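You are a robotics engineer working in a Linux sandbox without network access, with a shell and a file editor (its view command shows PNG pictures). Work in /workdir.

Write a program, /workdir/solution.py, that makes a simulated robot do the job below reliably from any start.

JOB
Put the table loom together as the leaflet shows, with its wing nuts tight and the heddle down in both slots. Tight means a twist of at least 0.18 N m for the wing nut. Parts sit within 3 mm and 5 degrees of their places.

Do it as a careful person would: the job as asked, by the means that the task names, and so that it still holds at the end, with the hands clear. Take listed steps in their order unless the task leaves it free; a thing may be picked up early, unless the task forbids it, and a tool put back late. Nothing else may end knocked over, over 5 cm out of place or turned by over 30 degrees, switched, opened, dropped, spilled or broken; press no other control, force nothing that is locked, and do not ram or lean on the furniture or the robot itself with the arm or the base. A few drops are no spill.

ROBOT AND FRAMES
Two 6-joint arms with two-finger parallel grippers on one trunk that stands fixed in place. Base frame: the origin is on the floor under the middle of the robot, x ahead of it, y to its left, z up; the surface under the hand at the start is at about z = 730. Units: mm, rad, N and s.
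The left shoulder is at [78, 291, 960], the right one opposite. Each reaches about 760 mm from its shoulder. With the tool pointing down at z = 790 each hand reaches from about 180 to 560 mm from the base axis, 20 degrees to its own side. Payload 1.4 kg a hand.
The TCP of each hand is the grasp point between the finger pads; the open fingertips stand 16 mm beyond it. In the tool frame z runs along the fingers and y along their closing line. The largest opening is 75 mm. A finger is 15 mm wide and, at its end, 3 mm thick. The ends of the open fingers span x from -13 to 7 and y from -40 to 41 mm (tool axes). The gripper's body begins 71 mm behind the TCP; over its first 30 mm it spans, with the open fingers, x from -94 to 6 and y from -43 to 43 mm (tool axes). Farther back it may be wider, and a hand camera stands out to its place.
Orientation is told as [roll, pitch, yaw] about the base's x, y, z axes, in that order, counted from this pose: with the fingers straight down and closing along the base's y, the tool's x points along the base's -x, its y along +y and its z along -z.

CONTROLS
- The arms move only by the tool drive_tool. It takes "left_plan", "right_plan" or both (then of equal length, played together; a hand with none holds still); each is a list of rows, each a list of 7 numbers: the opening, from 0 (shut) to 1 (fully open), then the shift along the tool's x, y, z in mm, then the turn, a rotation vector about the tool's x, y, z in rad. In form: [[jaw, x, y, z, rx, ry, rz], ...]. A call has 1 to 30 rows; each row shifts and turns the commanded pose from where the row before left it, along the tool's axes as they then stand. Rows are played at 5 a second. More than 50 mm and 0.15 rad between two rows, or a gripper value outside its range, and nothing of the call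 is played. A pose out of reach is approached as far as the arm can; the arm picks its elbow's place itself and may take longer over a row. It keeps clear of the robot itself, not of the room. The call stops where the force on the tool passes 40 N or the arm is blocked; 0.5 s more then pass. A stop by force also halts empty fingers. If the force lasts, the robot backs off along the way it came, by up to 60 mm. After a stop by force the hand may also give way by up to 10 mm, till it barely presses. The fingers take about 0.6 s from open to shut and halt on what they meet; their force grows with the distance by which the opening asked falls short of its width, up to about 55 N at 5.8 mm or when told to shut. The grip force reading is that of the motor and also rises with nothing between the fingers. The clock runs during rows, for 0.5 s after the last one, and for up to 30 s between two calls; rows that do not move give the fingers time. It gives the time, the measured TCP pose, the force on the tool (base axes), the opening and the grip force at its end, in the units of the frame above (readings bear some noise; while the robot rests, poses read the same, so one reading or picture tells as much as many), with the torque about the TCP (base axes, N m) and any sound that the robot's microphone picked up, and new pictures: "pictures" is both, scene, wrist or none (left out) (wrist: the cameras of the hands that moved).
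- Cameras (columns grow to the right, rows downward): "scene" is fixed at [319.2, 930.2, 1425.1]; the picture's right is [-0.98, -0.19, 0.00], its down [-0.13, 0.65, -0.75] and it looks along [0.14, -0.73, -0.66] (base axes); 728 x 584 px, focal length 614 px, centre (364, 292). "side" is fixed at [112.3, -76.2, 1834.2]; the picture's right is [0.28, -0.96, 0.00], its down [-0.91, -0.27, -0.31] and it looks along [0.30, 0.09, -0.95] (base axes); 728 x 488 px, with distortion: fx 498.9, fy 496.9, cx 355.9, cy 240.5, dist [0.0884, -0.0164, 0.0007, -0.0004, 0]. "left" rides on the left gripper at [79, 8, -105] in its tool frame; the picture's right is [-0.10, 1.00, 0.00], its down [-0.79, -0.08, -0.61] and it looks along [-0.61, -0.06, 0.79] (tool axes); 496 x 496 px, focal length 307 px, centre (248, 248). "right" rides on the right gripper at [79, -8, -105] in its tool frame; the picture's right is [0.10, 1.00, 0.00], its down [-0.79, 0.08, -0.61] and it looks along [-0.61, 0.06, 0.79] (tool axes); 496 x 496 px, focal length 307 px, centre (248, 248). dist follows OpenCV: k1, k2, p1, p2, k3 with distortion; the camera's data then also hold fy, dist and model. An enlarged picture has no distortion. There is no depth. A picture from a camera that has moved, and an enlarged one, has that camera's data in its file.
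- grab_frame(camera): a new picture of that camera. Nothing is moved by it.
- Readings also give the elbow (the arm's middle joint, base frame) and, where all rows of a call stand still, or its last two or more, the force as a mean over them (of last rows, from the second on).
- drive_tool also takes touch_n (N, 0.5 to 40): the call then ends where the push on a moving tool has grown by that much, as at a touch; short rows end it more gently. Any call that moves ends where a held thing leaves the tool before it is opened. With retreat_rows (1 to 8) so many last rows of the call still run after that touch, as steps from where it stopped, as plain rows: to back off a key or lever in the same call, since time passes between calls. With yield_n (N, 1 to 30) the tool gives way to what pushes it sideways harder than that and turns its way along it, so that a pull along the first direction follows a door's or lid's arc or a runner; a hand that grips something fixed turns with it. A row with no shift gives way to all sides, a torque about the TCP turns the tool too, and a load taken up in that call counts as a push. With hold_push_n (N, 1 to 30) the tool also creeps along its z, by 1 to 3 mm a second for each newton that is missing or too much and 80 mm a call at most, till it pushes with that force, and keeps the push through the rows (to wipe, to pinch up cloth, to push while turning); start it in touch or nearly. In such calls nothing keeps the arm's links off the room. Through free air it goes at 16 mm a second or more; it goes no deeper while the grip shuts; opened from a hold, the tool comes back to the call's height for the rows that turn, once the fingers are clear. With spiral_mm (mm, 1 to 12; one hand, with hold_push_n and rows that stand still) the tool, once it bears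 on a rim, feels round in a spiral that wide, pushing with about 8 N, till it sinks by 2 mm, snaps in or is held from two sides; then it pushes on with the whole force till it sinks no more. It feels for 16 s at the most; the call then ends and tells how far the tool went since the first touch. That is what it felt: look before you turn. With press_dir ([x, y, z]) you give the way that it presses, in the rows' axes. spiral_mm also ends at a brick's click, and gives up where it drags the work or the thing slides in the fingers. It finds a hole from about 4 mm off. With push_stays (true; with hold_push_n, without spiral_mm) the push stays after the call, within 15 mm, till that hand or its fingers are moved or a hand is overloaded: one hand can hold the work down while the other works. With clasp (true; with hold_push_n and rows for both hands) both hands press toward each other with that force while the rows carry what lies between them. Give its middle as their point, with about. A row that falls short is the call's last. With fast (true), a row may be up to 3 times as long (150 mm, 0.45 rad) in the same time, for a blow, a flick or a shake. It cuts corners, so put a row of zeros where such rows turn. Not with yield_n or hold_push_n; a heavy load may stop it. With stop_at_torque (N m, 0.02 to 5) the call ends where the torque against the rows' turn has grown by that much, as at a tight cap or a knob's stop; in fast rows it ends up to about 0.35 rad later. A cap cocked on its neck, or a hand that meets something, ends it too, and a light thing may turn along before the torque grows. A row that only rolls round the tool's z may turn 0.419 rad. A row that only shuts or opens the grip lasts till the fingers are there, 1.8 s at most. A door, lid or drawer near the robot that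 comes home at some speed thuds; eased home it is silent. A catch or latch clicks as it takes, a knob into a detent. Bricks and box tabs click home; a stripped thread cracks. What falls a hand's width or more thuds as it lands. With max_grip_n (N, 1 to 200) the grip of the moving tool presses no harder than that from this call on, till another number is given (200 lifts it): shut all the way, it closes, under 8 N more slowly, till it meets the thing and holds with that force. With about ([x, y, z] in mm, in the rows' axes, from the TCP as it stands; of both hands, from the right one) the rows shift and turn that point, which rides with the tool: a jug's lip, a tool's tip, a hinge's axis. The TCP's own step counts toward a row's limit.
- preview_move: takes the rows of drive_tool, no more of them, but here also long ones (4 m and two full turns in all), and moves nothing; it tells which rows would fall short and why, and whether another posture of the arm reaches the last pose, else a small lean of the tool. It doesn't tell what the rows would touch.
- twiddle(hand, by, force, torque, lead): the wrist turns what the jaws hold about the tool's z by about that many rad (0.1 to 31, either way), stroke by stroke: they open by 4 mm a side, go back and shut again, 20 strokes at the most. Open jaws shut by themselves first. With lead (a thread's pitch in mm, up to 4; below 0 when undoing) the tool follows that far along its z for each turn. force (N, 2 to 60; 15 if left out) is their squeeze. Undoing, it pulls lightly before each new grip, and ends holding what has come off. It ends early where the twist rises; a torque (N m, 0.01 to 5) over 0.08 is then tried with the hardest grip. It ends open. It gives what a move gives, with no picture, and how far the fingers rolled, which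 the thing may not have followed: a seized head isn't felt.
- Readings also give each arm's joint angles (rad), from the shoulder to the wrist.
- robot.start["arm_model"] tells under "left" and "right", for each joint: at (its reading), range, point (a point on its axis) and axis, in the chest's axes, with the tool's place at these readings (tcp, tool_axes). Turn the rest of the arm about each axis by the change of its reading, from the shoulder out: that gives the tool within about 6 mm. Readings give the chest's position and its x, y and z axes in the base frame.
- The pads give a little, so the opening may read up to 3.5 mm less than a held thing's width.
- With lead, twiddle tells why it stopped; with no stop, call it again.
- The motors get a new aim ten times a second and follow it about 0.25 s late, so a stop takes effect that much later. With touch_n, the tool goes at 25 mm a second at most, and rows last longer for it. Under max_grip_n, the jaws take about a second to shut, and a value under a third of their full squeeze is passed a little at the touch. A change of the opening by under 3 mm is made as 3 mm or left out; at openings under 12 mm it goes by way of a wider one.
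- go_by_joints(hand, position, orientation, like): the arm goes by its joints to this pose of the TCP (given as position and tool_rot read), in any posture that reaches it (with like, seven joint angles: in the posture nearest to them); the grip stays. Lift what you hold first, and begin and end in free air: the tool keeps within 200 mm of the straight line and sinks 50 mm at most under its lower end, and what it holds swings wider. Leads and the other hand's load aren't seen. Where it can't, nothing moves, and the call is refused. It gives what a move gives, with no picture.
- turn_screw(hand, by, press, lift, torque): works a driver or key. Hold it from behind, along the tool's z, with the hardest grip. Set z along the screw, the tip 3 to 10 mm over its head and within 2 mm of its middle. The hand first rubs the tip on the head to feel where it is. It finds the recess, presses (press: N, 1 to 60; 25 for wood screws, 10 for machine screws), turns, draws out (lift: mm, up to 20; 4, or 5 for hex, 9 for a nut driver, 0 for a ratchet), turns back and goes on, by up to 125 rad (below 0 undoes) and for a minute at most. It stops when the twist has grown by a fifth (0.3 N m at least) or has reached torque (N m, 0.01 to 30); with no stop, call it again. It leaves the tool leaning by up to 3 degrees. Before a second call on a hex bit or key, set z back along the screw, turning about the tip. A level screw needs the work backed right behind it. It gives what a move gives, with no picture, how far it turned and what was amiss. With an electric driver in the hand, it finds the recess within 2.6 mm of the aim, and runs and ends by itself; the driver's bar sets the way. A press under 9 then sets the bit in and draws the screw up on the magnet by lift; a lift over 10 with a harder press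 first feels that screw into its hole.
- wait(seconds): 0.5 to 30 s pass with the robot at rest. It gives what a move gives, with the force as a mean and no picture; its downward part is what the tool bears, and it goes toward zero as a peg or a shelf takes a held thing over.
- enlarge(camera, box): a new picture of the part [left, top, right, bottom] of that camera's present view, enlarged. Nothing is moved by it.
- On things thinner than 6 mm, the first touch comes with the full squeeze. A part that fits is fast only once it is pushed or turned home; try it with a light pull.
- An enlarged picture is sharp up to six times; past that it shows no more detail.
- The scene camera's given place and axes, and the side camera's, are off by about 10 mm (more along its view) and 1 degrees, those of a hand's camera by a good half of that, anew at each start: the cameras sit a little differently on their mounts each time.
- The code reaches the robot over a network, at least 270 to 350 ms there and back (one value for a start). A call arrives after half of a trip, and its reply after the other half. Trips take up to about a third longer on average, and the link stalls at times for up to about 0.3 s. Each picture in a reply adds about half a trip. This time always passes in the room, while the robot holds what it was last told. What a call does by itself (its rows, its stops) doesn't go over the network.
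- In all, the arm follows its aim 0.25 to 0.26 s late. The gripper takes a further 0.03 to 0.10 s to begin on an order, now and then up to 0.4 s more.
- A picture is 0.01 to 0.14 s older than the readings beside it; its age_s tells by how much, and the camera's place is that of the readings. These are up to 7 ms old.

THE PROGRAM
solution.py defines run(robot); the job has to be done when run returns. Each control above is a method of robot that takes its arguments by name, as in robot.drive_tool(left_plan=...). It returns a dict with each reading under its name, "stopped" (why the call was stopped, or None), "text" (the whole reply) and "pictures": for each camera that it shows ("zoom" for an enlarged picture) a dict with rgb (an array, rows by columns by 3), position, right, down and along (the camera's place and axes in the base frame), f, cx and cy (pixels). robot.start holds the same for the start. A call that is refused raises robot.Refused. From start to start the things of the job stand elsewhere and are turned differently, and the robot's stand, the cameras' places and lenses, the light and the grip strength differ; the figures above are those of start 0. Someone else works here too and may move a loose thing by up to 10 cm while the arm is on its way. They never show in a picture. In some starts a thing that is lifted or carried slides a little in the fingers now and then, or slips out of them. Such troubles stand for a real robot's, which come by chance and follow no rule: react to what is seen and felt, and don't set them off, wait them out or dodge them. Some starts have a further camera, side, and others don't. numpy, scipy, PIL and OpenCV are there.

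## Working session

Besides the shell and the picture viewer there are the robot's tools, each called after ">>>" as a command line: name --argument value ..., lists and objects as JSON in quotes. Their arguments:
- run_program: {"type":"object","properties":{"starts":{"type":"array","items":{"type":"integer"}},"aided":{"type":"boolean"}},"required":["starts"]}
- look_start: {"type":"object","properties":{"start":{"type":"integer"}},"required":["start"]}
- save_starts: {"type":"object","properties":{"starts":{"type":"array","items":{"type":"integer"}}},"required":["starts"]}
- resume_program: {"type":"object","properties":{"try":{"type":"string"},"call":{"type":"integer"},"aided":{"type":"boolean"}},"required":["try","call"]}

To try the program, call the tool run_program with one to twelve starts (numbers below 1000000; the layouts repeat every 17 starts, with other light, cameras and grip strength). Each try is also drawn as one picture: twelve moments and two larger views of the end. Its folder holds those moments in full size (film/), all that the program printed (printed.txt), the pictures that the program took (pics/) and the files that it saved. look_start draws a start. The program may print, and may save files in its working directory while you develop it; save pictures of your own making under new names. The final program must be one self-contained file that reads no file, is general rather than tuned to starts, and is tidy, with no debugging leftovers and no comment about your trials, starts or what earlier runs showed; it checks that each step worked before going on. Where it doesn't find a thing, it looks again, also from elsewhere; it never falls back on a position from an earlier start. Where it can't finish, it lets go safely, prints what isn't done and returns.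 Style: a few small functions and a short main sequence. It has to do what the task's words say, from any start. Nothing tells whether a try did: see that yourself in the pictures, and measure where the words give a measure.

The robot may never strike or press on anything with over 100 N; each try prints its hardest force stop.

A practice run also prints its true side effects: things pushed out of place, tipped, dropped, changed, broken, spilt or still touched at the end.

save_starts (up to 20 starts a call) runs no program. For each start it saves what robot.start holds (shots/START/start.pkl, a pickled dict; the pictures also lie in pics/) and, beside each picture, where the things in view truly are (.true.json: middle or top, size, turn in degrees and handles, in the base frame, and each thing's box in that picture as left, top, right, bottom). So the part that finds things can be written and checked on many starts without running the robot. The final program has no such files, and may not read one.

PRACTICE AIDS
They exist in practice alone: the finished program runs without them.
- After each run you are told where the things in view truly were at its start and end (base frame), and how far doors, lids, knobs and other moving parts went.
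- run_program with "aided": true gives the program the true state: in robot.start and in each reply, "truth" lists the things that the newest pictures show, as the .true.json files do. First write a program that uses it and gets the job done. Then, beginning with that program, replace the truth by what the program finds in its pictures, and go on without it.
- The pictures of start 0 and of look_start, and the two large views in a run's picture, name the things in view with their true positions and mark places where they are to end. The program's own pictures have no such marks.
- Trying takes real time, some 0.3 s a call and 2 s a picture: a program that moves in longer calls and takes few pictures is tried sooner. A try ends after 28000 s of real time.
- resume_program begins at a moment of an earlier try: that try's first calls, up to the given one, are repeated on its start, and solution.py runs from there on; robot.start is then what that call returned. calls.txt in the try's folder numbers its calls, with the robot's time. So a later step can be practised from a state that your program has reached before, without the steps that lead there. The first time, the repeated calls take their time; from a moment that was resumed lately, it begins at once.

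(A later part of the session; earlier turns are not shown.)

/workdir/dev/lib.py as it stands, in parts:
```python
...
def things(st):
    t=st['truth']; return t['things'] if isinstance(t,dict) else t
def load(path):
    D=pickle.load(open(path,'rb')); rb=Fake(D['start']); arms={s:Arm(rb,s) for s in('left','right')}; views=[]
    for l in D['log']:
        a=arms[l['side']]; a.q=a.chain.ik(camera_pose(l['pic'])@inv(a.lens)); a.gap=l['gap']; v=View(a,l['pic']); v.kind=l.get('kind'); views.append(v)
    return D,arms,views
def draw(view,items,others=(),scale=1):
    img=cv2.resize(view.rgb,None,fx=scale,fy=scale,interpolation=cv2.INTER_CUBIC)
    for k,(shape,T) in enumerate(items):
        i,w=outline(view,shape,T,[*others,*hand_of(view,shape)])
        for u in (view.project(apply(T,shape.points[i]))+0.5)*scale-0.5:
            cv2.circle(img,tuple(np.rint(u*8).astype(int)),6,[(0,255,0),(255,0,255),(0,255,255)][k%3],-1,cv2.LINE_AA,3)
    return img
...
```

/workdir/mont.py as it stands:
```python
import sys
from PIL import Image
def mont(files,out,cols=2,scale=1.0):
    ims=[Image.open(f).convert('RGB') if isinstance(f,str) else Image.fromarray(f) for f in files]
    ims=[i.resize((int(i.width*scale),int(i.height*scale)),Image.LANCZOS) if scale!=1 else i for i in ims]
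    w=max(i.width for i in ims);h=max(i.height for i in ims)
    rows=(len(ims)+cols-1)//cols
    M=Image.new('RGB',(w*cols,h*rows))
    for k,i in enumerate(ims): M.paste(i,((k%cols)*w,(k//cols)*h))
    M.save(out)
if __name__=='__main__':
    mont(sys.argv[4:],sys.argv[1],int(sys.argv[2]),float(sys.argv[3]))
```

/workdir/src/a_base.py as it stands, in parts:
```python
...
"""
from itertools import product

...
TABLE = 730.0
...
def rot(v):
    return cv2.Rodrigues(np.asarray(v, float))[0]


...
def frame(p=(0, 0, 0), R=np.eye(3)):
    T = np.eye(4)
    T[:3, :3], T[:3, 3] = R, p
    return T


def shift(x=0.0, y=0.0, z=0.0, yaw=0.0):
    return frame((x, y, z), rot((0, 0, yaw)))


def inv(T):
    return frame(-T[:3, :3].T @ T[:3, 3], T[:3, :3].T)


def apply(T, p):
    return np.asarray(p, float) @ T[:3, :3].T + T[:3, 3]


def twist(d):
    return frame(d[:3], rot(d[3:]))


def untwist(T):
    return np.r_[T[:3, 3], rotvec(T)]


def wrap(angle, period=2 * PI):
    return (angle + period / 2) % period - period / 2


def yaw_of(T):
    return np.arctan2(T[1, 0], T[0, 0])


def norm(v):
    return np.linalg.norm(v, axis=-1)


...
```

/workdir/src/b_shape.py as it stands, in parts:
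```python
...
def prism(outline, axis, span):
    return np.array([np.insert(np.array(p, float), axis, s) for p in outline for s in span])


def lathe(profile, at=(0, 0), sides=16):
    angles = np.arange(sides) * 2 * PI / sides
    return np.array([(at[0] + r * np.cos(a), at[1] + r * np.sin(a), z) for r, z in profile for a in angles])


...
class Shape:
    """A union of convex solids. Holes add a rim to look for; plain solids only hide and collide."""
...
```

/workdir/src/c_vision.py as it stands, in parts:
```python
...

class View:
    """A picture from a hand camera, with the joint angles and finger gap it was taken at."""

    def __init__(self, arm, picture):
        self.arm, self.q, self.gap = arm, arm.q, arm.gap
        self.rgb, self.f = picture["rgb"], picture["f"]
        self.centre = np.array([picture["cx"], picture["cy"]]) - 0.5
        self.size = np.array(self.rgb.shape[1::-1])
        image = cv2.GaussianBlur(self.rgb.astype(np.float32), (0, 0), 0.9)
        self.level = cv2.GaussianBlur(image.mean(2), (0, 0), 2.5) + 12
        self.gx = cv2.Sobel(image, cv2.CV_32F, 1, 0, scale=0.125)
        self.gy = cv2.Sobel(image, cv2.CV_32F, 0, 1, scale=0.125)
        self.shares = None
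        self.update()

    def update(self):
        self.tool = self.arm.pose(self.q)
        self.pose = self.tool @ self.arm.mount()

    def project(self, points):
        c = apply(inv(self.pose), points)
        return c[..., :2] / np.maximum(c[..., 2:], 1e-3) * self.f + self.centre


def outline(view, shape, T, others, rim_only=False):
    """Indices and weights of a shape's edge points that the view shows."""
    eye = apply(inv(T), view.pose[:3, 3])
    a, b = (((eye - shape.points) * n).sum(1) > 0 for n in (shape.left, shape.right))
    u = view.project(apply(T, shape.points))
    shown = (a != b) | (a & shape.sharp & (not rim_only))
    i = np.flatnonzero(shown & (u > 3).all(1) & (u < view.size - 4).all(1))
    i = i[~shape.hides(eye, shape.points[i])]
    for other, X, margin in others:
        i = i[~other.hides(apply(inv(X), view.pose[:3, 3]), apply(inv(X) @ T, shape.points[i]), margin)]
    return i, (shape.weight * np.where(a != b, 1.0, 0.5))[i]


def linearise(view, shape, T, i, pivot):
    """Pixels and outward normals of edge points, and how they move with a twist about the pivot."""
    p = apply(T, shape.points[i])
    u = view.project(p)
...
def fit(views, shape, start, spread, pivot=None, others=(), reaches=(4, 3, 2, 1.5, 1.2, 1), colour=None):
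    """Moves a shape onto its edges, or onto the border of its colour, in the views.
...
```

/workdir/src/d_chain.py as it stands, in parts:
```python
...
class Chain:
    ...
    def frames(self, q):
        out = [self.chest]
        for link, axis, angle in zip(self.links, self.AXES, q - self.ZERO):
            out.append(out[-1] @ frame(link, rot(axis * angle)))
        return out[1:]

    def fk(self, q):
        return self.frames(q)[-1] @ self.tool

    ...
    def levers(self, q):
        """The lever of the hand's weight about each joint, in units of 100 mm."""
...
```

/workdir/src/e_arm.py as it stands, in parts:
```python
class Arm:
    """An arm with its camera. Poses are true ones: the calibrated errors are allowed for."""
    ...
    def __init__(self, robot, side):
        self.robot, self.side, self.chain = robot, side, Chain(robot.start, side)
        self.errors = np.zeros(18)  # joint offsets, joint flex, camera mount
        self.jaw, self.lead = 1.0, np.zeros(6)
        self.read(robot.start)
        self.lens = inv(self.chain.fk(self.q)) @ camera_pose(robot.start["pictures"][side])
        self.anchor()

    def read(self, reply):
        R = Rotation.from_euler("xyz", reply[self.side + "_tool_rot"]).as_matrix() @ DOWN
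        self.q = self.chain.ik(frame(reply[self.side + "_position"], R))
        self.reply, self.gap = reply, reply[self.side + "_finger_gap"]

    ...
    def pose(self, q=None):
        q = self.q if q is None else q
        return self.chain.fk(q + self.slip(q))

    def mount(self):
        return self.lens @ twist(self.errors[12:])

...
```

View /workdir/tmp/a.png

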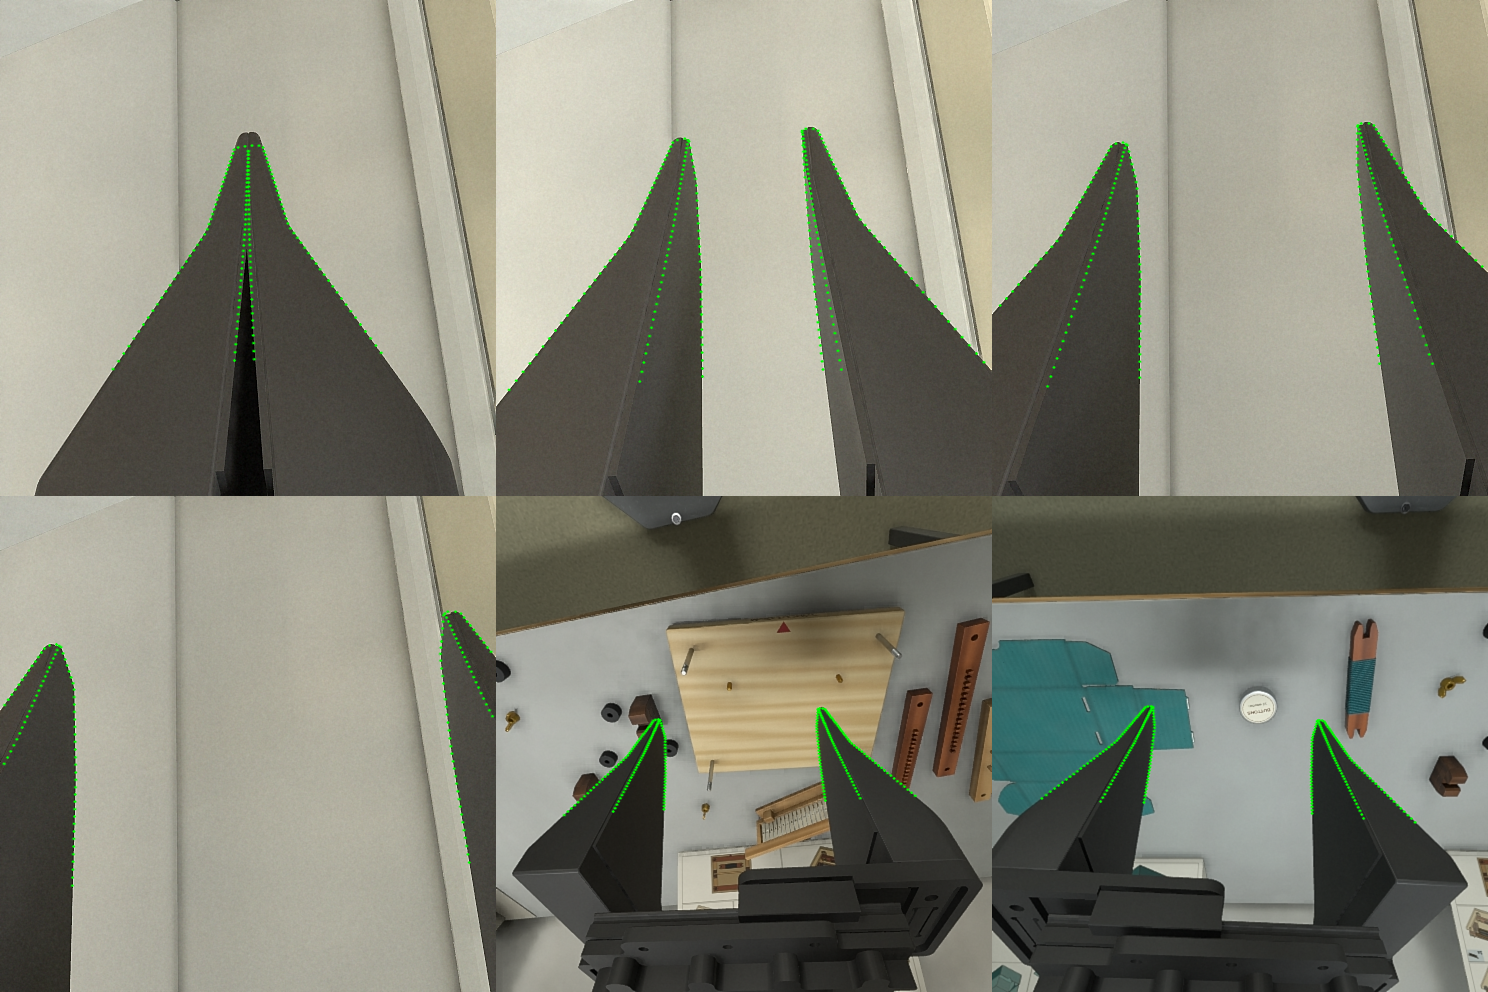

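```bash
cd /workdir/src && cat > b_tparts.py <<'E'
SIDES = (-1, 1)
BOLTS = [(105 * a, 85 * b) for a in SIDES for b in SIDES]
SHAPES = {
    "bed": Shape([box((-129.2, 129.2), (-109.2, 109.2), (0.8, 17.2)), *(peg(at, 79) for at in BOLTS),
                  *(peg((66 * a, -39), 33) for a in SIDES)], step=4),
    "shuttle": Shape([box((-62.3, 62.3), (-13, 13), (0, 16)), box((-37, 37), (-14, 14), (0, 17)),
                      *(prism([(58 * a, 3 * b), (58 * a, 13 * b), (66 * a, 13 * b), (78 * a, 9.2 * b), (78 * a, 5 * b)],
                              2, (0, 16)) for a in SIDES for b in SIDES)], step=2.5),
    "riser": Shape([lathe([(12, 0), (12, 14)], sides=32)], [(0, 0, 14, 3.5)], step=2),
    "rail": Shape([box((-100, 100), (-12, 12), (0, 20)), *(peg((16 * a, 0), 32) for a in SIDES)],
                  [(85 * a, 0, 20, 3.55) for a in SIDES]),
    "beam": Shape([box((-120, 120), (-13, 13), (0, 16))], [(105 * a, 0, 16, 3.55) for a in SIDES],
                  [box((-68, 68), (-3, 3), (15, 23))]),
    "nut": Shape([lathe([(7.5, 0), (6.6, 9.8)], sides=24),
                  *(prism([(5 * a, 0.9), (11.9 * a, 3.2), (16.5 * a, 11.1), (15.4 * a, 18), (10.6 * a, 18),
                           (5.5 * a, 9.5)], 1, (-1.66, 1.66)) for a in SIDES)], [(0, 0, 9.8, 3.3)], step=1.2),
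    "block": Shape([box((-25, 25), (-11, 11), (0, 28)),
                    *(prism([(4.6 * a, 27), (25 * a, 27), (25 * a, 28), (20 * a, 42), (7 * a, 42), (4.6 * a, 39)],
                            1, (-11, 11)) for a in SIDES)], step=2),
    "heddle": Shape([box((-116, 116), (-4, 4), (55, 68)), box((-81, 81), (-3, 3), (0, 9.5)),
                     *(box((80.5 * a, 88.7 * a), (-3, 3), (0, 56)) for a in SIDES)],
                    plain=[box((-81, 81), (-1, 1), (1, 56))]),
    "stand": Shape([box((-80, 80), (-22, 22), (0, 8))], plain=[box((-70, 70), (-17, 17), (7, 26))]),
}


@cache
def hand_shape(gap):
    """The gripper in its tool frame: two fingers, their racks, the body and the camera."""
    waist = [(5.7, 0.4, -11.9), (5.2, 7.4, -11.9), (-29, 0.4, -11.9), (-25, 5.9, -11.9)]
    tip = [(4.6, 0, 15.7), (4.3, 2.9, 15.7), (-6.1, 0, 15.7), (-6.1, 2.9, 15.7), (-18.5, 0, 1.9)]
    root = [(8, 1.5, -45.1), (6.1, 20.4, -45.1), (-55, 1.5, -45.1), (-47, 16.3, -45.1)]
    heel = [(9, 1.5, -58), (7, 23, -58), (-60, 1.5, -58), (-60, 23, -58)]
    parts = [[np.array([(x, s * (gap / 2 + y), z) for x, y, z in part]) for s in SIDES]
             for part in (tip + waist, waist + root, root + heel)]
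    wide = max(45, gap / 2 + 30)
    return Shape(parts[0] + parts[1], step=2.5,
                 plain=[*parts[2], box((-94, 8), (-wide, wide), (-101, -57)), box((-80, -8), (-36, 36), (-200, -100))])


def hand_of(view, shape):
    hand = hand_shape(round(view.gap))
    return [] if shape is hand else [(hand, view.tool, 1.0)]


E
sed -i 's/^from itertools import product/from functools import cache\nfrom itertools import product/' a_base.py
python3 - <<'E'
s=open('c_vision.py').read()
s=s.replace('''        return c[..., :2] / np.maximum(c[..., 2:], 1e-3) * self.f + self.centre
''','''        return c[..., :2] / np.maximum(c[..., 2:], 1e-3) * self.f + self.centre

    def tint(self):
        """Per pixel: redness, yellowness and brightness, as logarithms and against the table's white."""
        image = np.log(cv2.GaussianBlur(self.rgb.astype(np.float32), (0, 0), 0.8) + 10) - self.arm.white
        bright = image.max(2)
        return np.dstack([image[..., 0] - image[..., 1], image[..., 1] - image[..., 2],
                          bright - np.percentile(bright, 90)]).astype(np.float32)

    def share(self, colours):
        """Per pixel: the chance that it has one of these colours."""
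        if self.shares is None:
            tint = self.tint()
            odds = {name: (1 + (((tint - np.float32(mean)) / np.float32(sd)) ** 2).sum(2) / 8) ** -6 / np.prod(sd)
                    for name, (mean, sd) in COLOURS.items()}
            total = sum(odds.values())
            self.shares = {name: (o / total).astype(np.float32) for name, o in odds.items()}
        return sum(self.shares[name] for name in colours)
''')
s=s.replace('''class View:''','''COLOURS = {
    "table": ((0, 0, -0.15), (0.03, 0.04, 0.25)),
    "black": ((0, 0, -1.3), (0.06, 0.08, 0.3)),
    "floor": ((0, 0.27, -0.7), (0.03, 0.07, 0.25)),
    "wood": ((0.15, 0.4, -0.05), (0.06, 0.13, 0.2)),
    "red": ((0.55, 0.35, -0.4), (0.12, 0.1, 0.25)),
    "brown": ((0.3, 0.15, -0.95), (0.1, 0.1, 0.25)),
    "brass": ((0.25, 0.8, -0.4), (0.1, 0.25, 0.35)),
    "teal": ((-0.55, -0.05, -0.5), (0.2, 0.08, 0.3)),
}


class View:''')
open('c_vision.py','w').write(s)
s=open('e_arm.py').read()
s=s.replace("        self.jaw, self.lead = 1.0, np.zeros(6)\n","        self.jaw, self.lead, self.white = 1.0, np.zeros(6), np.zeros(3)\n")
open('e_arm.py','w').write(s)
E
cat > f_calib.py <<'E'
# ---------------------------------------------------------------- calibration

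def white_of(views):
    """The camera's colour cast, from the commonest tint among the bright pixels."""
    pixels = np.log(np.vstack([v.rgb[:200:3, ::3].reshape(-1, 3) for v in views]) + 10.0)
    pixels = pixels[(pixels.min(1) > np.log(90)) & (pixels.max(1) < np.log(260))]
    pixels -= pixels.mean(1, keepdims=True)
    white = np.zeros(3)
    for radius in (0.16, 0.1, 0.06, 0.04):
        white = np.median(pixels[norm(pixels - white) < radius], axis=0)
    return white


def sight(view, T, H, noise):
    """A measured camera pose in the frame of the thing seen, and the matrix that weighs its error."""
    covariance = np.linalg.inv(H) + np.diag(np.repeat(noise, 3) ** 2)
    return view, inv(T) @ view.pose, np.linalg.cholesky(np.linalg.inv(covariance)).T


def calibrate(arms, bed, bed_sights, hand_sights):
    """Finds the arms' errors and the bed's pose that explain the sights best."""
    def residual(x):
        for arm, errors in zip(arms, x[3:].reshape(2, -1)):
            arm.errors = errors * Arm.SPREAD
        T = shift(x[0], x[1], TABLE, x[2] / 100)
        misses = [W @ untwist(inv(T @ C) @ v.arm.pose(v.q) @ v.arm.mount()) for v, C, W in bed_sights]
        misses += [W @ untwist(inv(C) @ v.arm.mount()) for v, C, W in hand_sights]
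        return np.concatenate([x[3:], *(m / (1 + m @ m / 16) ** 0.25 for m in misses)])

    start = np.concatenate([(*bed[:2, 3], 100 * yaw_of(bed)), *(a.errors / (Arm.SPREAD + 1e-9) for a in arms)])
    x = least_squares(residual, start, method="lm", max_nfev=300, xtol=1e-6, ftol=1e-4).x
    residual(x)
    return shift(x[0], x[1], TABLE, x[2] / 100)


E
cd .. && cat > dev/h2.py <<'E'
exec(open('/workdir/dev/lib.py').read())
out={}
for f in sorted(glob.glob('/workdir/runs/010_*/log.pkl')):
    t0=time.time(); D,arms,views=load(f); b=[t for t in things(D['start']) if t['name']=='loom bed'][0]
    bed=shift(*b['centre'][:2],730,np.radians(b['yaw'])); B0=bed; bs=[]; hs=[]; msg=''
    for a in arms.values():
        a.white=white_of([v for v in views if v.arm is a and v.kind=='survey'])
        v=[v for v in views if v.arm is a and v.kind=='fingers'][0]; S=hand_shape(75); sp=[3,3,5,.007,.007,.007]
        T,q1,_=fit([v],S,v.tool,sp,v.pose,reaches=(25,16,10,6,4,3),colour=['black'])
        T,q,H=fit([v],S,T,sp,v.pose); hs.append(sight(v,T,H,(0.3,0.003))); msg+=f' H{q1:.2f}/{q:.2f}'
        for k,v in enumerate([v for v in views if v.arm is a and v.kind=='calib']):
            v.update(); sp=[15,15,15,.06,.06,.06]
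            T,q1,_=fit([v],SHAPES['bed'],bed,sp,v.pose,reaches=(30,24,18,12,8,6,4,3),colour=['wood'])
            T,q,H=fit([v],SHAPES['bed'],T,sp,v.pose); msg+=f' {q1:.2f}/{q:.2f}'
            if q>0.4: bs.append(sight(v,T,H,(0.7,0.002))); bed=calibrate(list(arms.values()),bed,bs,hs)
    E=np.array([untwist(inv(bed@C)@v.arm.pose(v.q)@v.arm.mount()) for v,C,W in bs])*[1,1,1,57,57,57]
    print(f[22:-8],msg,'\n   ',(untwist(inv(B0)@bed)*[1,1,1,1,1,57])[[0,1,5]],np.sqrt((E**2).mean(0)),round(time.time()-t0,1))
    out[f]=dict(bed=bed,errors={s:a.errors for s,a in arms.items()},white={s:a.white for s,a in arms.items()})
pickle.dump(out,open('/workdir/tmp/calib.pkl','wb'))
E
python3 dev/h2.py
```

```text
t0  H0.53/0.72 0.42/0.75 0.43/0.76 0.38/0.39 0.46/0.63 0.53/0.50 H0.57/0.70 0.39/0.49 0.43/0.60 0.37/0.43 0.43/0.47 0.44/0.53 
    [-1.31  3.97  0.23] [7.2  3.21 2.47 0.52 1.   0.42] 6.4
t1  H0.47/0.66 0.45/0.76 0.42/0.72 0.45/0.45 0.42/0.66 0.42/0.68 H0.62/0.67 0.43/0.67 0.39/0.73 0.38/0.66 0.48/0.63 0.43/0.41 
    [ 7.74 11.61  1.74] [1.57 2.13 1.86 0.32 0.24 0.23] 5.6
t10  H0.62/0.75 0.44/0.70 0.38/0.73 0.41/0.47 0.45/0.61 0.42/0.69 H0.52/0.68 0.45/0.55 0.40/0.68 0.39/0.39 0.41/0.50 0.44/0.61 
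    [ 5.31  8.46 -1.8 ] [2.43 4.12 3.05 0.58 0.22 0.28] 5.2
t11  H0.55/0.68 0.45/0.63 0.43/0.68 0.37/0.37 0.44/0.67 0.40/0.69 H0.57/0.72 0.46/0.75 0.42/0.75 0.41/0.36 0.42/0.78 0.44/0.74 
    [-3.93 -8.08 -0.48] [0.79 1.27 0.4  0.16 0.24 0.12] 4.1
t13  H0.63/0.75 0.42/0.72 0.36/0.73 0.32/0.41 0.41/0.59 0.38/0.71 H0.55/0.71 0.41/0.45 0.40/0.56 0.38/0.34 0.42/0.44 0.43/0.43 
    [17.4  10.29 -4.16] [1.83 4.05 1.48 0.41 0.24 0.18] 6.1
t14  H0.63/0.73 0.44/0.70 0.39/0.68 0.39/0.38 0.42/0.66 0.40/0.66 H0.38/0.35 0.46/0.73 0.41/0.75 0.41/0.39 0.44/0.66 0.44/0.72 
    [ 7.32 -8.91 -0.97] [1.76 1.3  0.68 0.09 0.19 0.14] 6.3
t16  H0.47/0.62 0.45/0.70 0.39/0.70 0.44/0.43 0.45/0.43 0.42/0.67 H0.61/0.75 0.42/0.71 0.38/0.74 0.39/0.48 0.45/0.63 0.40/0.76 
    [ 2.69 10.59  2.81] [1.97 1.94 1.24 0.28 0.36 0.15] 5.6
t2  H0.53/0.69 0.41/0.69 0.42/0.65 0.28/0.25 0.42/0.63 0.41/0.51 H0.60/0.71 0.43/0.72 0.39/0.69 0.41/0.66 0.46/0.73 0.51/0.75 
    [-6.08  8.56  2.78] [0.87 1.14 0.69 0.12 0.32 0.12] 5.1
t5  H0.65/0.70 0.46/0.57 0.41/0.64 0.40/0.40 0.42/0.67 0.42/0.66 H0.54/0.65 0.46/0.60 0.43/0.74 0.40/0.37 0.46/0.62 0.44/0.72 
    [13.25  2.81 -1.44] [0.93 0.96 0.53 0.12 0.19 0.14] 5.4
t6  H0.66/0.71 0.45/0.64 0.38/0.71 0.40/0.41 0.46/0.73 0.40/0.50 H0.59/0.74 0.43/0.57 0.40/0.70 0.40/0.38 0.47/0.55 0.45/0.67 
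    [14.57  5.5  -3.89] [2.46 1.21 0.93 0.23 0.31 0.17] 5.2
t8  H0.37/0.61 0.41/0.67 0.38/0.73 0.31/0.46 0.40/0.53 0.44/0.72 H0.60/0.72 0.44/0.73 0.39/0.77 0.39/0.40 0.44/0.47 0.44/0.71 
    [-10.39  -2.05   4.33] [2.51 1.92 1.2  0.23 0.24 0.26] 6.3
t9  H0.65/0.72 0.46/0.68 0.41/0.65 0.40/0.30 0.43/0.64 0.44/0.69 H0.62/0.71 0.41/0.60 0.46/0.71 0.37/0.45 0.41/0.45 0.46/0.62 
    [-11.31   2.44  -1.03] [4.91 2.92 2.38 0.46 0.51 0.5 ] 6.2
```

```bash
cd /workdir && cat > dev/h3.py <<'E'
exec(open('/workdir/dev/lib.py').read())
C=pickle.load(open('/workdir/tmp/calib.pkl','rb')); f='/workdir/runs/010_start%s/log.pkl'%sys.argv[1]
D,arms,views=load(f); c=C[f]; ims=[]
for s,a in arms.items(): a.errors=c['errors'][s]; a.white=c['white'][s]; print(a.white,a.errors*np.r_[[57]*12,1,1,1,57,57,57])
for v in views:
    if v.kind=='calib':
        v.update(); sp=[15,15,15,.06,.06,.06]
        T1,q1,_=fit([v],SHAPES['bed'],c['bed'],sp,v.pose,reaches=(30,24,18,12,8,6,4,3),colour=['wood'])
        T,q,H=fit([v],SHAPES['bed'],T1,sp,v.pose); print(round(q,2),untwist(inv(v.pose)@T@inv(c['bed'])@v.pose)*[1,1,1,57,57,57])
        ims.append(draw(v,[(SHAPES['bed'],T)])[:400]); 
        if v.arm.side=='right': ims.append(np.dstack([v.share(['wood']),v.share(['table']),v.share(['black'])])[:400]*255)
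mont([np.uint8(i) for i in ims[5:]],'/workdir/tmp/a.png',4,0.8)
E
python3 dev/h3.py 0
```

```text
[ 0.01  0.02 -0.03] [-0.59  0.75 -0.57 -0.41 -0.45  3.87  0.   -0.13  0.05  0.13  0.    0.    3.51  0.19 -4.21  0.32 -0.28 -0.29]
[-0.02  0.02 -0.  ] [-0.22 -0.99  2.01 -1.33  1.57  5.74  0.    0.05  0.06  0.05 -0.    0.    1.58 -0.74  1.38  0.13  0.13  0.13]
0.76 [-1.47  0.17  0.22  0.03  0.2   0.06]
0.75 [-0.26 -0.86 -0.47 -0.09  0.09 -0.01]
0.39 [-3.56 15.33 10.58  2.29  0.61 -0.11]
0.63 [ 0.21 -1.31 -0.32 -0.2   0.04  0.05]
0.5 [12.89 -5.76 -3.08 -1.12 -2.29 -0.69]
0.67 [-2.12 -2.43 -2.52 -0.26  0.48  0.02]
0.61 [-1.37 -0.89 -1.67 -0.64  0.54  0.02]
0.44 [ 4.26  0.51  1.82 -0.05 -0.91 -0.12]
0.47 [-11.5    4.57   5.16   0.45   0.8    0.93]
0.53 [-8.63  5.41  2.88  0.61  0.83  0.25]
```

View /workdir/tmp/a.png

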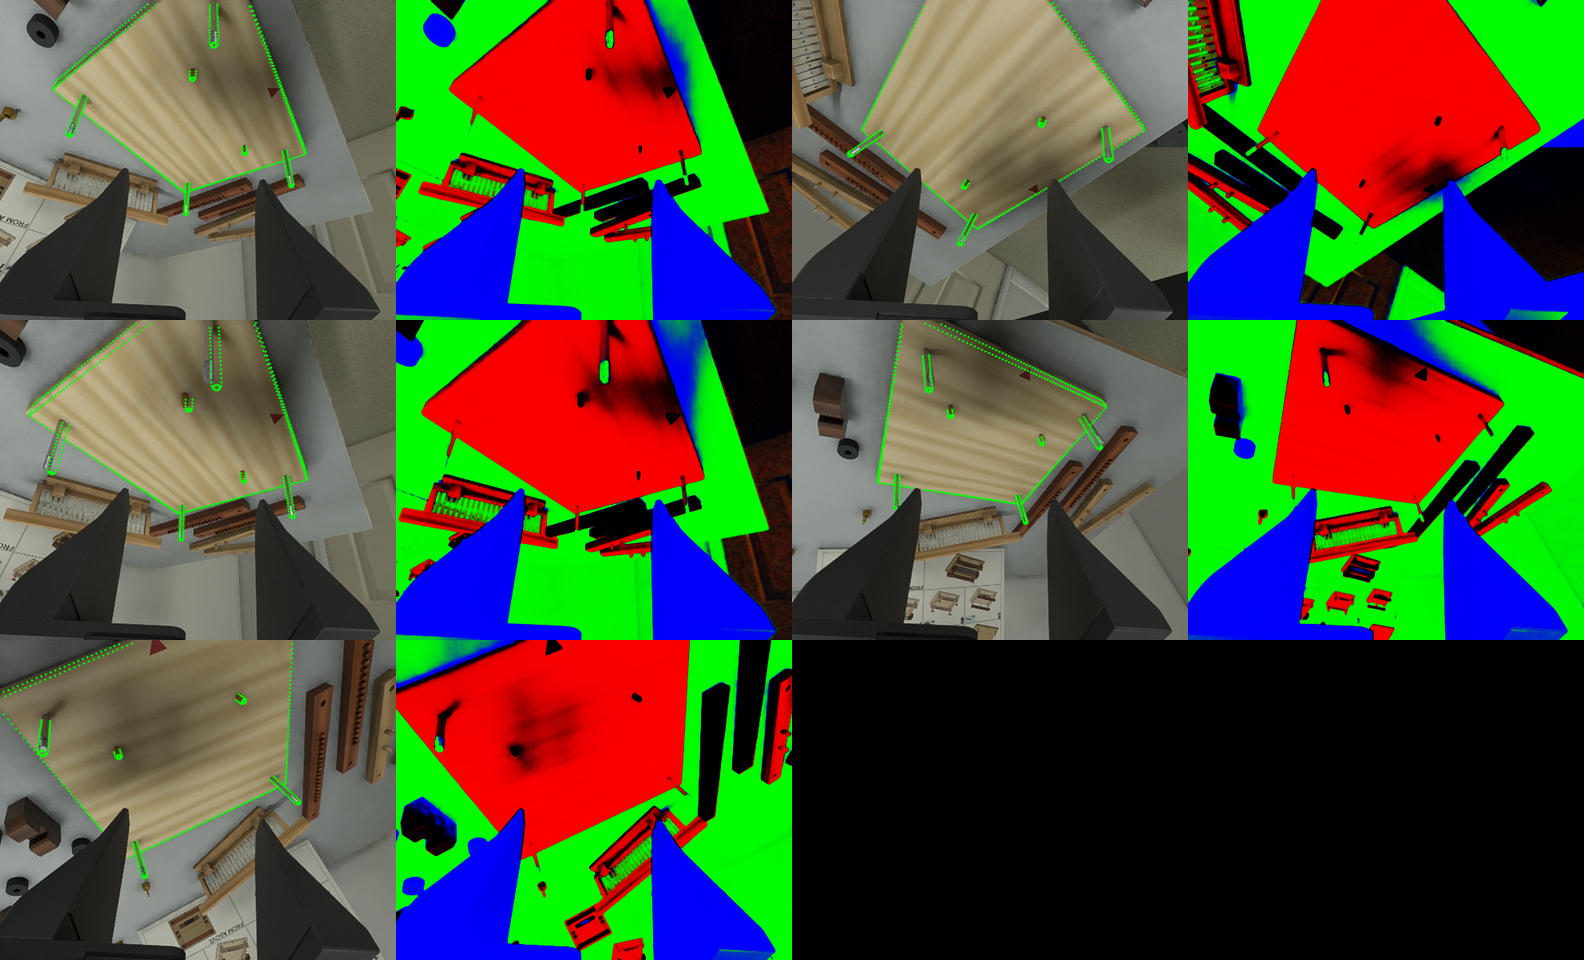

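```bash
cd /workdir && python3 - <<'E'
s=open('src/b_tparts.py').read()
s=s.replace('''    "shuttle": Shape(''','''    "bed top": Shape([box((-129.2, 129.2), (-109.2, 109.2), (16.7, 17.2))], step=4),
    "shuttle": Shape(''')
open('src/b_tparts.py','w').write(s)
s=open('dev/h2.py').read()
s=s.replace("fit([v],SHAPES['bed'],bed,","fit([v],SHAPES['bed top'],bed,").replace("T,q,H=fit([v],SHAPES['bed'],T,sp,v.pose)","T,q,H=fit([v],SHAPES['bed'],T,sp,v.pose,reaches=(3,3,2,2,1.5,1.2,1,1))")
s=s.replace("msg+=f' {q1:.2f}/{q:.2f}'","msg+=f' {q:.2f}'").replace("msg,'\\n   ',","msg,")
open('dev/h2.py','w').write(s)
E
python3 dev/h2.py
```

```text
t0  H0.53/0.72 0.75 0.76 0.78 0.64 0.80 H0.57/0.70 0.67 0.62 0.62 0.66 0.75 [-4.62  4.34  0.76] [1.03 0.93 0.5  0.12 0.21 0.11] 7.1
t1  H0.47/0.66 0.76 0.72 0.72 0.66 0.68 H0.62/0.67 0.67 0.73 0.42 0.63 0.73 [ 8.51 16.69  3.7 ] [1.36 0.65 1.33 0.15 0.31 0.17] 6.1
t10  H0.62/0.75 0.70 0.73 0.74 0.62 0.69 H0.52/0.68 0.56 0.68 0.58 0.67 0.65 [ 4.62 11.03 -0.46] [0.61 1.41 0.54 0.16 0.23 0.1 ] 5.5
t11  H0.55/0.68 0.64 0.69 0.65 0.67 0.69 H0.57/0.72 0.75 0.75 0.66 0.78 0.74 [-4.24 -7.69 -0.56] [1.32 1.12 0.5  0.15 0.3  0.12] 5.8
t13  H0.63/0.75 0.72 0.73 0.73 0.61 0.70 H0.55/0.71 0.47 0.58 0.46 0.59 0.63 [19.06 12.84 -2.08] [1.04 0.85 0.55 0.11 0.18 0.1 ] 5.4
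t14  H0.63/0.73 0.70 0.68 0.60 0.66 0.66 H0.38/0.35 0.73 0.75 0.66 0.67 0.72 [ 7.64 -9.85 -1.23] [1.44 1.26 0.7  0.09 0.17 0.14] 5.9
t16  H0.47/0.62 0.70 0.70 0.67 0.62 0.67 H0.61/0.75 0.71 0.74 0.44 0.69 0.76 [ 1.48 14.25  2.88] [1.59 0.78 0.69 0.09 0.2  0.17] 6.2
t2  H0.53/0.69 0.69 0.65 0.31 0.63 0.56 H0.60/0.71 0.72 0.69 0.41 0.73 0.75 [-4.04 11.6   3.63] [1.81 1.42 1.35 0.3  0.2  0.22] 5.3
t5  H0.65/0.70 0.58 0.64 0.57 0.67 0.66 H0.54/0.65 0.60 0.74 0.65 0.68 0.72 [13.12  1.63 -1.58] [1.14 0.87 0.48 0.12 0.22 0.13] 5.6
t6  H0.66/0.71 0.65 0.71 0.71 0.73 0.68 H0.59/0.74 0.57 0.70 0.56 0.59 0.67 [16.65  6.17 -2.32] [1.12 0.97 0.39 0.15 0.23 0.08] 5.9
t8  H0.37/0.61 0.67 0.73 0.67 0.69 0.72 H0.60/0.72 0.73 0.77 0.63 0.74 0.71 [-13.49  -9.24   2.63] [0.89 0.52 0.41 0.09 0.24 0.15] 6.4
t9  H0.65/0.72 0.68 0.65 0.52 0.64 0.69 H0.62/0.71 0.63 0.71 0.65 0.64 0.62 [-8.75  1.61 -1.17] [1.41 0.98 0.68 0.08 0.26 0.08] 5.4
```

```bash
cd /workdir && cat > dev/h4.py <<'E'
exec(open('/workdir/dev/lib.py').read())
C=pickle.load(open('/workdir/tmp/calib.pkl','rb')); SS={}
for f in sorted(C):
    D,arms,views=load(f); c=C[f]; bed=c['bed']; bs=[];hs=[]
    b=[t for t in things(D['start']) if t['name']=='loom bed'][0]; B0=shift(*b['centre'][:2],730,np.radians(b['yaw']))
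    for s,a in arms.items(): a.errors=c['errors'][s]; a.white=c['white'][s]
    qs=[]
    for v in views:
        v.update()
        if v.kind=='fingers':
            T,q,H=fit([v],hand_shape(75),v.tool,[3,3,5,.007,.007,.007],v.pose); hs.append(sight(v,T,H,(0.3,0.003))); continue
        sp=[10,10,10,.03,.03,.03]
        T,q1,_=fit([v],SHAPES['bed top'],bed,sp,v.pose,reaches=(12,8,6,4,3),colour=['wood'])
        T,q,H=fit([v],SHAPES['bed'],T,sp,v.pose,reaches=(3,3,2,2,1.5,1.2,1,1)); qs.append(q)
        if q>0.5: bs.append(sight(v,T,H,(0.7,0.002)))
    for v in views: v.rgb=v.gx=v.gy=v.level=v.shares=None
    bed=calibrate(list(arms.values()),bed,bs,hs); c['bed']=bed; c['errors']={s:a.errors for s,a in arms.items()}
    E=np.array([untwist(inv(bed@C_)@v.arm.pose(v.q)@v.arm.mount()) for v,C_,W in bs])*[1,1,1,57,57,57]
    print(f[22:-8],len(bs),(bed-B0)[:2,3],round(57*wrap(yaw_of(bed)-yaw_of(B0)),1),np.median(np.abs(E),0),*[a.errors[:6]*57 for a in arms.values()])
    SS[f]=(arms,bed,B0,bs,hs)
pickle.dump(SS,open('/workdir/tmp/sights.pkl','wb')); pickle.dump(C,open('/workdir/tmp/calib.pkl','wb'))
E
python3 dev/h4.py
```

```text
t0 18 [2.25 1.96] -0.1 [1.14 0.81 0.63 0.1  0.21 0.14] [-0.22  0.66 -0.65 -0.09 -0.3   4.39] [ 0.36 -1.34 -0.04 -0.95  2.09  6.84]
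t1 19 [5.15 9.07] 2.2 [2.24 1.09 0.8  0.21 0.23 0.16] [ 1.69 -0.59  0.74 -0.28  0.49  1.26] [ 2.38 -1.22  0.19 -4.42  1.02 -0.25]
t10 20 [ 8.42 -7.2 ] -1.2 [1.4  1.5  0.65 0.14 0.21 0.13] [-1.44 -0.46 -0.09 -2.89 -1.3  -1.77] [-0.91 -0.61 -0.48 -0.19  0.36  2.19]
t11 19 [ 3.38 -3.21] -0.9 [1.46 1.59 0.63 0.2  0.22 0.16] [ 0.2  -1.65  0.56 -1.65  1.14 -0.79] [ 0.01 -0.79  1.36 -1.05  1.38  2.95]
t13 17 [  7.67 -21.33] -2.9 [1.72 0.66 0.7  0.12 0.16 0.12] [-2.3   0.27 -1.01 -3.13  0.05 -1.85] [-2.77 -1.22  0.56  2.26 -0.14  0.46]
t14 20 [-8.62 -7.11] -2.0 [1.65 1.35 0.75 0.11 0.19 0.18] [-2.66  0.07 -0.99  0.2  -2.94  6.47] [-0.3   0.65 -1.15  4.12  2.19  1.46]
t16 17 [-2.91 12.38] 1.8 [1.17 1.39 0.52 0.16 0.27 0.15] [ 1.33 -0.65  0.74  1.97 -2.02 -0.54] [ 2.03 -0.93  0.11 -2.72  0.15  1.48]
t2 14 [-9.74 11.71] 3.0 [1.01 0.82 0.56 0.08 0.19 0.08] [ 3.88 -0.58  1.02  2.55  2.72 -0.92] [ 2.53  0.24 -1.01 -2.46  0.34 -3.79]
t5 19 [  1.52 -17.41] -2.2 [0.85 1.11 0.7  0.17 0.19 0.2 ] [-3.77  0.01 -0.97 -3.63 -3.1   2.77] [-1.72 -0.31  0.03  2.24  2.14  0.54]
t6 21 [  4.29 -17.55] -3.0 [1.67 1.05 0.82 0.17 0.19 0.12] [-1.95 -0.25 -0.78 -2.88  0.54 -0.2 ] [-2.55 -0.13 -0.24  2.52  0.04  0.59]
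t8 20 [-12.72  11.27] 2.4 [1.09 0.98 0.88 0.2  0.24 0.16] [ 1.88 -0.53  1.46  3.7  -0.55 -0.31] [ 2.9  -0.75 -0.37 -0.88  0.75 -2.52]
t9 21 [  0.18 -12.36] -2.0 [1.1  1.35 0.87 0.21 0.19 0.13] [-2.32 -0.2  -0.44 -1.4  -1.    1.93] [-1.92 -0.3   0.07  2.78  0.18  2.07]
```

```bash
cd /workdir && cat > dev/h5.py <<'E'
exec(open('/workdir/dev/lib.py').read())
SS=pickle.load(open('/workdir/tmp/sights.pkl','rb'))
def torques(ch,q):
    F=ch.frames(q); pts=[(F[1][:3,3]+F[2][:3,3])/2,(F[2][:3,3]+F[3][:3,3])/2,F[4][:3,3],apply(F[5],[0,0,66]),apply(F[5],[123,0,61])]
    m=[1.2,1.0,0.5,0.9,0.1]; first=[1,2,3,5,5]; out=np.zeros(6)
    for j in range(6):
        a=F[j][:3,:3]@ch.AXES[j]
        for c,mm,f in zip(pts,m,first):
            if j<=f: d=(c-F[j][:3,3])/1000; out[j]+=(a[1]*d[0]-a[0]*d[1])*9.8*mm
    return out
for mode in sys.argv[1:]:
  X=[];R=[]
  for f,(arms,bed,B0,bs,hs) in SS.items():
    for a in arms.values():
        S=[(v.q,C,W,torques(a.chain,v.q)) for v,C,W in bs if v.arm is a]; h=[(C,W) for v,C,W in hs if v.arm is a][0]
        sd=np.r_[[.05]*6,3,3,5,[.007]*3,[.5,.5,.005],[.006]*6,[.01]*6,[.02]*6,[3]*4]
        def res(x,raw=False):
            x=x*sd; M=a.lens@twist(x[6:12]); B=B0@shift(x[12],x[13],0,x[14]); r=[]
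            for q,C,W,t in S:
                dq=x[:6]+('c' in mode)*x[15:21]*t+('b' in mode)*x[21:27]*np.tanh(t/0.05)+('g' in mode)*x[27:33]*(q-[0,.4,1.4,1.1,1.57,0])
                T=a.chain.fk(q+dq)
                if 'z' in mode: T=shift(0,0,x[33])@T
                e=untwist(inv(B@C)@T@M); r.append(e if raw else W@e)
            if raw: return np.array(r)*[1,1,1,57,57,57]
            return np.r_[np.ravel(r),h[1]@untwist(inv(h[0])@M),x/sd]
        s=least_squares(res,np.zeros(37),loss='soft_l1',f_scale=2,max_nfev=8); X.append(s.x*sd); R.append(res(s.x,True)); X[-1]=np.r_[X[-1],s.cost/len(S)]
  X=np.array(X); R=np.vstack(R); print(mode,'cost',X[:,-1].mean(),'res',np.median(np.abs(R),0)*1.48)
  print(' off',X[:,:6].mean(0)*57,X[:,:6].std(0)*57)
  for k,sl in dict(c=slice(15,21),b=slice(21,27),g=slice(27,33)).items():
    if k in mode: print(' ',k,X[:,sl].mean(0)*57,X[:,sl].std(0)*57)
  if 'z' in mode: print('  z',X[:,33].mean(),X[:,33].std())
E
(python3 dev/h5.py o cb > tmp/o1.txt &  python3 dev/h5.py c cbgz > tmp/o2.txt; wait); cat tmp/o1.txt tmp/o2.txt
```

```text
o cost 9.419742939638173 res [2.33 1.97 1.64 0.28 0.3  0.25]
 off [-0.01 -0.07  0.45 -0.24  0.17  0.88] [1.03 1.55 1.84 2.8  1.47 2.44]
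cb cost 8.420991922588952 res [2.83 2.17 1.2  0.33 0.32 0.25]
 off [-0.03 -0.36 -0.25 -0.26  0.15  0.79] [1.07 2.62 1.92 2.86 1.46 2.36]
  c [ 0.    0.03  0.12  0.13 -0.04  0.  ] [0.   0.13 0.14 0.13 0.04 0.  ]
  b [-0.   -0.01 -0.01  0.01  0.03  0.11] [0.   0.1  0.07 0.09 0.12 0.27]
c cost 8.522885570946485 res [2.94 2.07 1.27 0.29 0.33 0.25]
 off [-0.03 -0.31 -0.35 -0.24  0.15  0.75] [1.07 2.63 2.   2.92 1.46 2.38]
  c [-0.    0.03  0.13  0.15 -0.03  0.01] [0.   0.13 0.12 0.13 0.06 0.02]
cbgz cost 7.882135579136514 res [2.46 1.88 1.15 0.25 0.31 0.26]
 off [-0.02 -0.33 -0.19  0.1   0.14  0.85] [0.94 2.21 1.65 2.64 1.46 2.31]
  c [ 0.    0.03  0.05  0.03 -0.03  0.  ] [0.   0.08 0.13 0.11 0.03 0.01]
  b [ 0.   -0.01 -0.01 -0.01  0.02  0.11] [0.   0.09 0.06 0.11 0.12 0.29]
  g [-0.04 -0.03 -0.09 -0.35 -0.12 -0.02] [0.57 0.52 0.38 0.57 0.46 0.11]
  z -0.9048349440470211 2.643829181935303
```

```bash
cd /workdir && sed -e 's/\[.5,.5,.005\]/[30,30,.1]/; s/\[.05\]\*6,3/1e-5,[.05]*5,3/' dev/h5.py > dev/h6.py && cat >> dev/h6.py <<'E'
  Y=[]
  for (f,a,B0),x in zip([(f,a,v[2]) for f,v in SS.items() for a in v[0].values()],X):
    B=B0@shift(x[12],x[13],0,x[14]); d0=(B0[:3,3]-a.chain.foot)[:2]; d=(B[:3,3]-a.chain.foot)[:2]; az=np.arctan2(d[1],d[0])-np.arctan2(d0[1],d0[0])
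    Y.append([norm(d0),norm(d)-norm(d0),az*57,x[14]*57,x[1]*57,x[2]*57,x[3]*57])
  if mode=='c': print(np.array(Y).reshape(-1,14))
E
(python3 dev/h6.py o cb > tmp/o1.txt &  python3 dev/h6.py c cbgz > tmp/o2.txt; wait); cat tmp/o1.txt tmp/o2.txt
```

```text
o cost 6.421081909524016 res [2.02 1.78 1.13 0.28 0.3  0.25]
 off [-0.    0.3  -0.16 -0.03  0.15  0.97] [0.   0.47 0.8  2.35 1.46 2.58]
cb cost 7.127853186425464 res [2.16 1.7  1.15 0.29 0.3  0.22]
 off [-0.   -0.08 -0.5  -0.08  0.13  0.9 ] [0.   0.5  0.72 2.29 1.44 2.46]
  c [ 0.    0.02  0.1   0.13 -0.04  0.  ] [0.   0.04 0.11 0.12 0.05 0.  ]
  b [ 0.   -0.   -0.02  0.02  0.04  0.08] [0.   0.02 0.03 0.08 0.1  0.2 ]
c cost 7.4464739298373965 res [2.16 1.59 1.14 0.28 0.32 0.21]
 off [-0.   -0.16 -0.48 -0.07  0.13  0.91] [0.   0.57 0.85 2.35 1.44 2.48]
  c [-0.    0.03  0.1   0.14 -0.03  0.01] [0.   0.03 0.13 0.12 0.05 0.02]
[[382.03   2.19   0.44   0.2    0.75  -0.4    0.02 615.26   4.88  -0.2    0.28   0.22  -0.14  -0.69]
 [362.14  -1.06  -0.11   0.65  -0.43  -0.14  -0.22 462.54  12.6   -2.58  -0.2   -0.73  -1.09  -2.77]
 [400.15  11.92   1.13   0.61  -0.29  -1.23  -2.49 556.99   1.65  -0.21  -0.34   0.17  -2.58   0.05]
 [502.97   5.82  -0.3   -1.04  -1.08   0.16  -1.57 486.11  -1.78  -0.05  -0.1    0.47   0.06  -0.85]
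 [503.3   15.2    0.6   -0.1    0.88  -0.97  -2.92 611.09  -7.47   0.74  -0.7   -0.22   0.42   2.4 ]
 [493.77  -4.11   1.49   0.45  -0.07  -1.2    0.18 523.27 -11.51   0.13  -1.41  -0.61  -0.     4.09]
 [371.95  -9.01  -0.17   0.44  -0.32   0.58   1.87 459.94  10.54  -0.8   -0.63  -0.44  -0.17  -2.64]
 [291.23 -15.4   -2.64  -0.9   -0.89   0.59   2.75 540.5    1.63  -1.1   -0.18   0.13  -0.71  -1.93]
 [505.54  10.8    2.3    1.31  -0.02  -0.52  -3.52 505.54  -9.63   0.03  -0.37  -0.42  -0.68   2.24]
 [497.47   7.71   0.78  -0.37   0.53  -0.78  -3.09 529.26  -5.33   0.76  -0.69   0.64  -1.52   2.75]
 [367.9  -22.04  -1.96   0.43  -1.26   1.5    4.07 466.89   0.73  -0.81  -0.61  -0.81   0.02  -1.01]
 [433.76   5.91   0.87   0.49  -0.09  -1.34  -1.35 572.14  -7.72   1.05  -0.2    0.09  -1.33   2.99]]
cbgz cost 7.300156949477967 res [2.16 1.63 1.21 0.26 0.29 0.21]
 off [-0.   -0.   -0.35  0.01  0.1   0.84] [0.   0.48 0.63 2.28 1.41 2.26]
  c [ 0.    0.03  0.04  0.05 -0.02  0.  ] [0.   0.04 0.07 0.05 0.04 0.  ]
  b [ 0.   -0.   -0.01  0.01  0.04  0.03] [0.   0.02 0.03 0.07 0.1  0.22]
  g [-0.03 -0.05 -0.03 -0.21  0.04 -0.06] [0.16 0.19 0.18 0.26 0.19 0.07]
  z -0.3579026690743328 0.8431342925247062
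```

```bash
cd /workdir && cat > dev/h5.py <<'E'
exec(open('/workdir/dev/lib.py').read())
SS=pickle.load(open('/workdir/tmp/sights.pkl','rb'))
for mode in sys.argv[1:]:
  X=[];R=[]
  for f,(arms,bed,B0,bs,hs) in SS.items():
    for a in arms.values():
        S=[(v.q,C,W,a.chain.levers(v.q)) for v,C,W in bs if v.arm is a]; h=[(C,W) for v,C,W in hs if v.arm is a][0]
        sd=np.r_[[.05]*6,3,3,5,[.007]*3,[.5,.5,.005],[.004]*6,[15]*6,[.03]*3,[5]*3]
        def res(x,raw=False):
            x=x*sd; M=a.lens@twist(x[6:12]); B=B0@shift(x[12],x[13],0,x[14]); r=[]
            for q,C,W,t in S:
                dq=x[:6]+('c' in mode)*x[15:21]*t
                T=a.chain.fk(q+dq)
                if 'p' in mode: T[:3,3]=a.chain.fk(q+np.r_[x[27:30]*.3,0,0,0])[:3,3]
                if 't' in mode: T=T@shift(*x[21:24])
                if 'w' in mode: T=shift(*x[24:27])@T
                if 'r' in mode: T=T@frame(R=rot(x[27:30]))
                e=untwist(inv(B@C)@T@M); r.append(e if raw else W@e)
            if raw: return np.array(r)*[1,1,1,57,57,57]
            return np.r_[np.ravel(r),h[1]@untwist(inv(h[0])@M),x/sd]
        s=least_squares(res,np.zeros(33),loss='soft_l1',f_scale=2,max_nfev=25); X.append(s.x*sd); R.append(res(s.x,True)); X[-1]=np.r_[X[-1],s.cost/len(S)]
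  X=np.array(X); R=np.vstack(R); print(mode,'cost',X[:,-1].mean(),'res',np.median(np.abs(R),0)*1.48)
  print(' off',X[:,:6].mean(0)*57,X[:,:6].std(0)*57)
  for k,(sl,m) in dict(c=(slice(15,21),57),t=(slice(21,24),1),w=(slice(24,27),1),r=(slice(27,30),57)).items():
    if k in mode: print(' ',k,X[:,sl].mean(0)*m,X[:,sl].std(0)*m)
  pickle.dump(X,open(f'/workdir/tmp/X_{mode}.pkl','wb'))
E
(python3 dev/h5.py t r p > tmp/o1.txt &  python3 dev/h5.py w tw > tmp/o2.txt; wait); cat tmp/o1.txt tmp/o2.txt
```

```text
t cost 7.387560272088621 res [2.07 1.43 1.31 0.25 0.3  0.22]
 off [ 0.02  0.64 -0.08 -0.37  0.17  0.9 ] [0.98 0.92 1.13 2.77 1.48 2.56]
  t [ 1.56  0.   -2.92] [1.3  0.82 3.32]
r cost 8.069907455238399 res [2.03 1.72 1.36 0.27 0.29 0.24]
 off [ 0.06  0.17  0.1  -0.15  0.19  0.99] [0.99 0.87 1.16 2.71 1.48 2.62]
  r [-0.05  0.03 -0.05] [0.17 0.2  0.71]
p cost 8.03494545577167 res [2.31 1.92 1.35 0.27 0.3  0.21]
 off [-0.38  0.    0.    0.    0.16  0.63] [1.01 0.94 0.94 0.94 1.48 2.73]
w cost 5.1134008950209315 res [1.84 1.6  0.93 0.27 0.28 0.22]
 off [ 0.13  0.41 -0.13 -0.18  0.17  0.91] [0.62 0.58 0.52 2.67 1.46 2.6 ]
  w [-1.22 -1.91  0.91] [12.58  3.21  3.68]
tw cost 4.408838970697286 res [1.96 1.49 0.94 0.27 0.29 0.22]
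 off [ 0.13  0.68 -0.67  0.12  0.17  0.9 ] [0.64 0.61 0.71 2.79 1.48 2.61]
  t [ 1.33  0.06 -5.82] [1.02 0.6  2.17]
  w [-0.2  -1.8  -5.16] [12.63  3.4   3.7 ]
```

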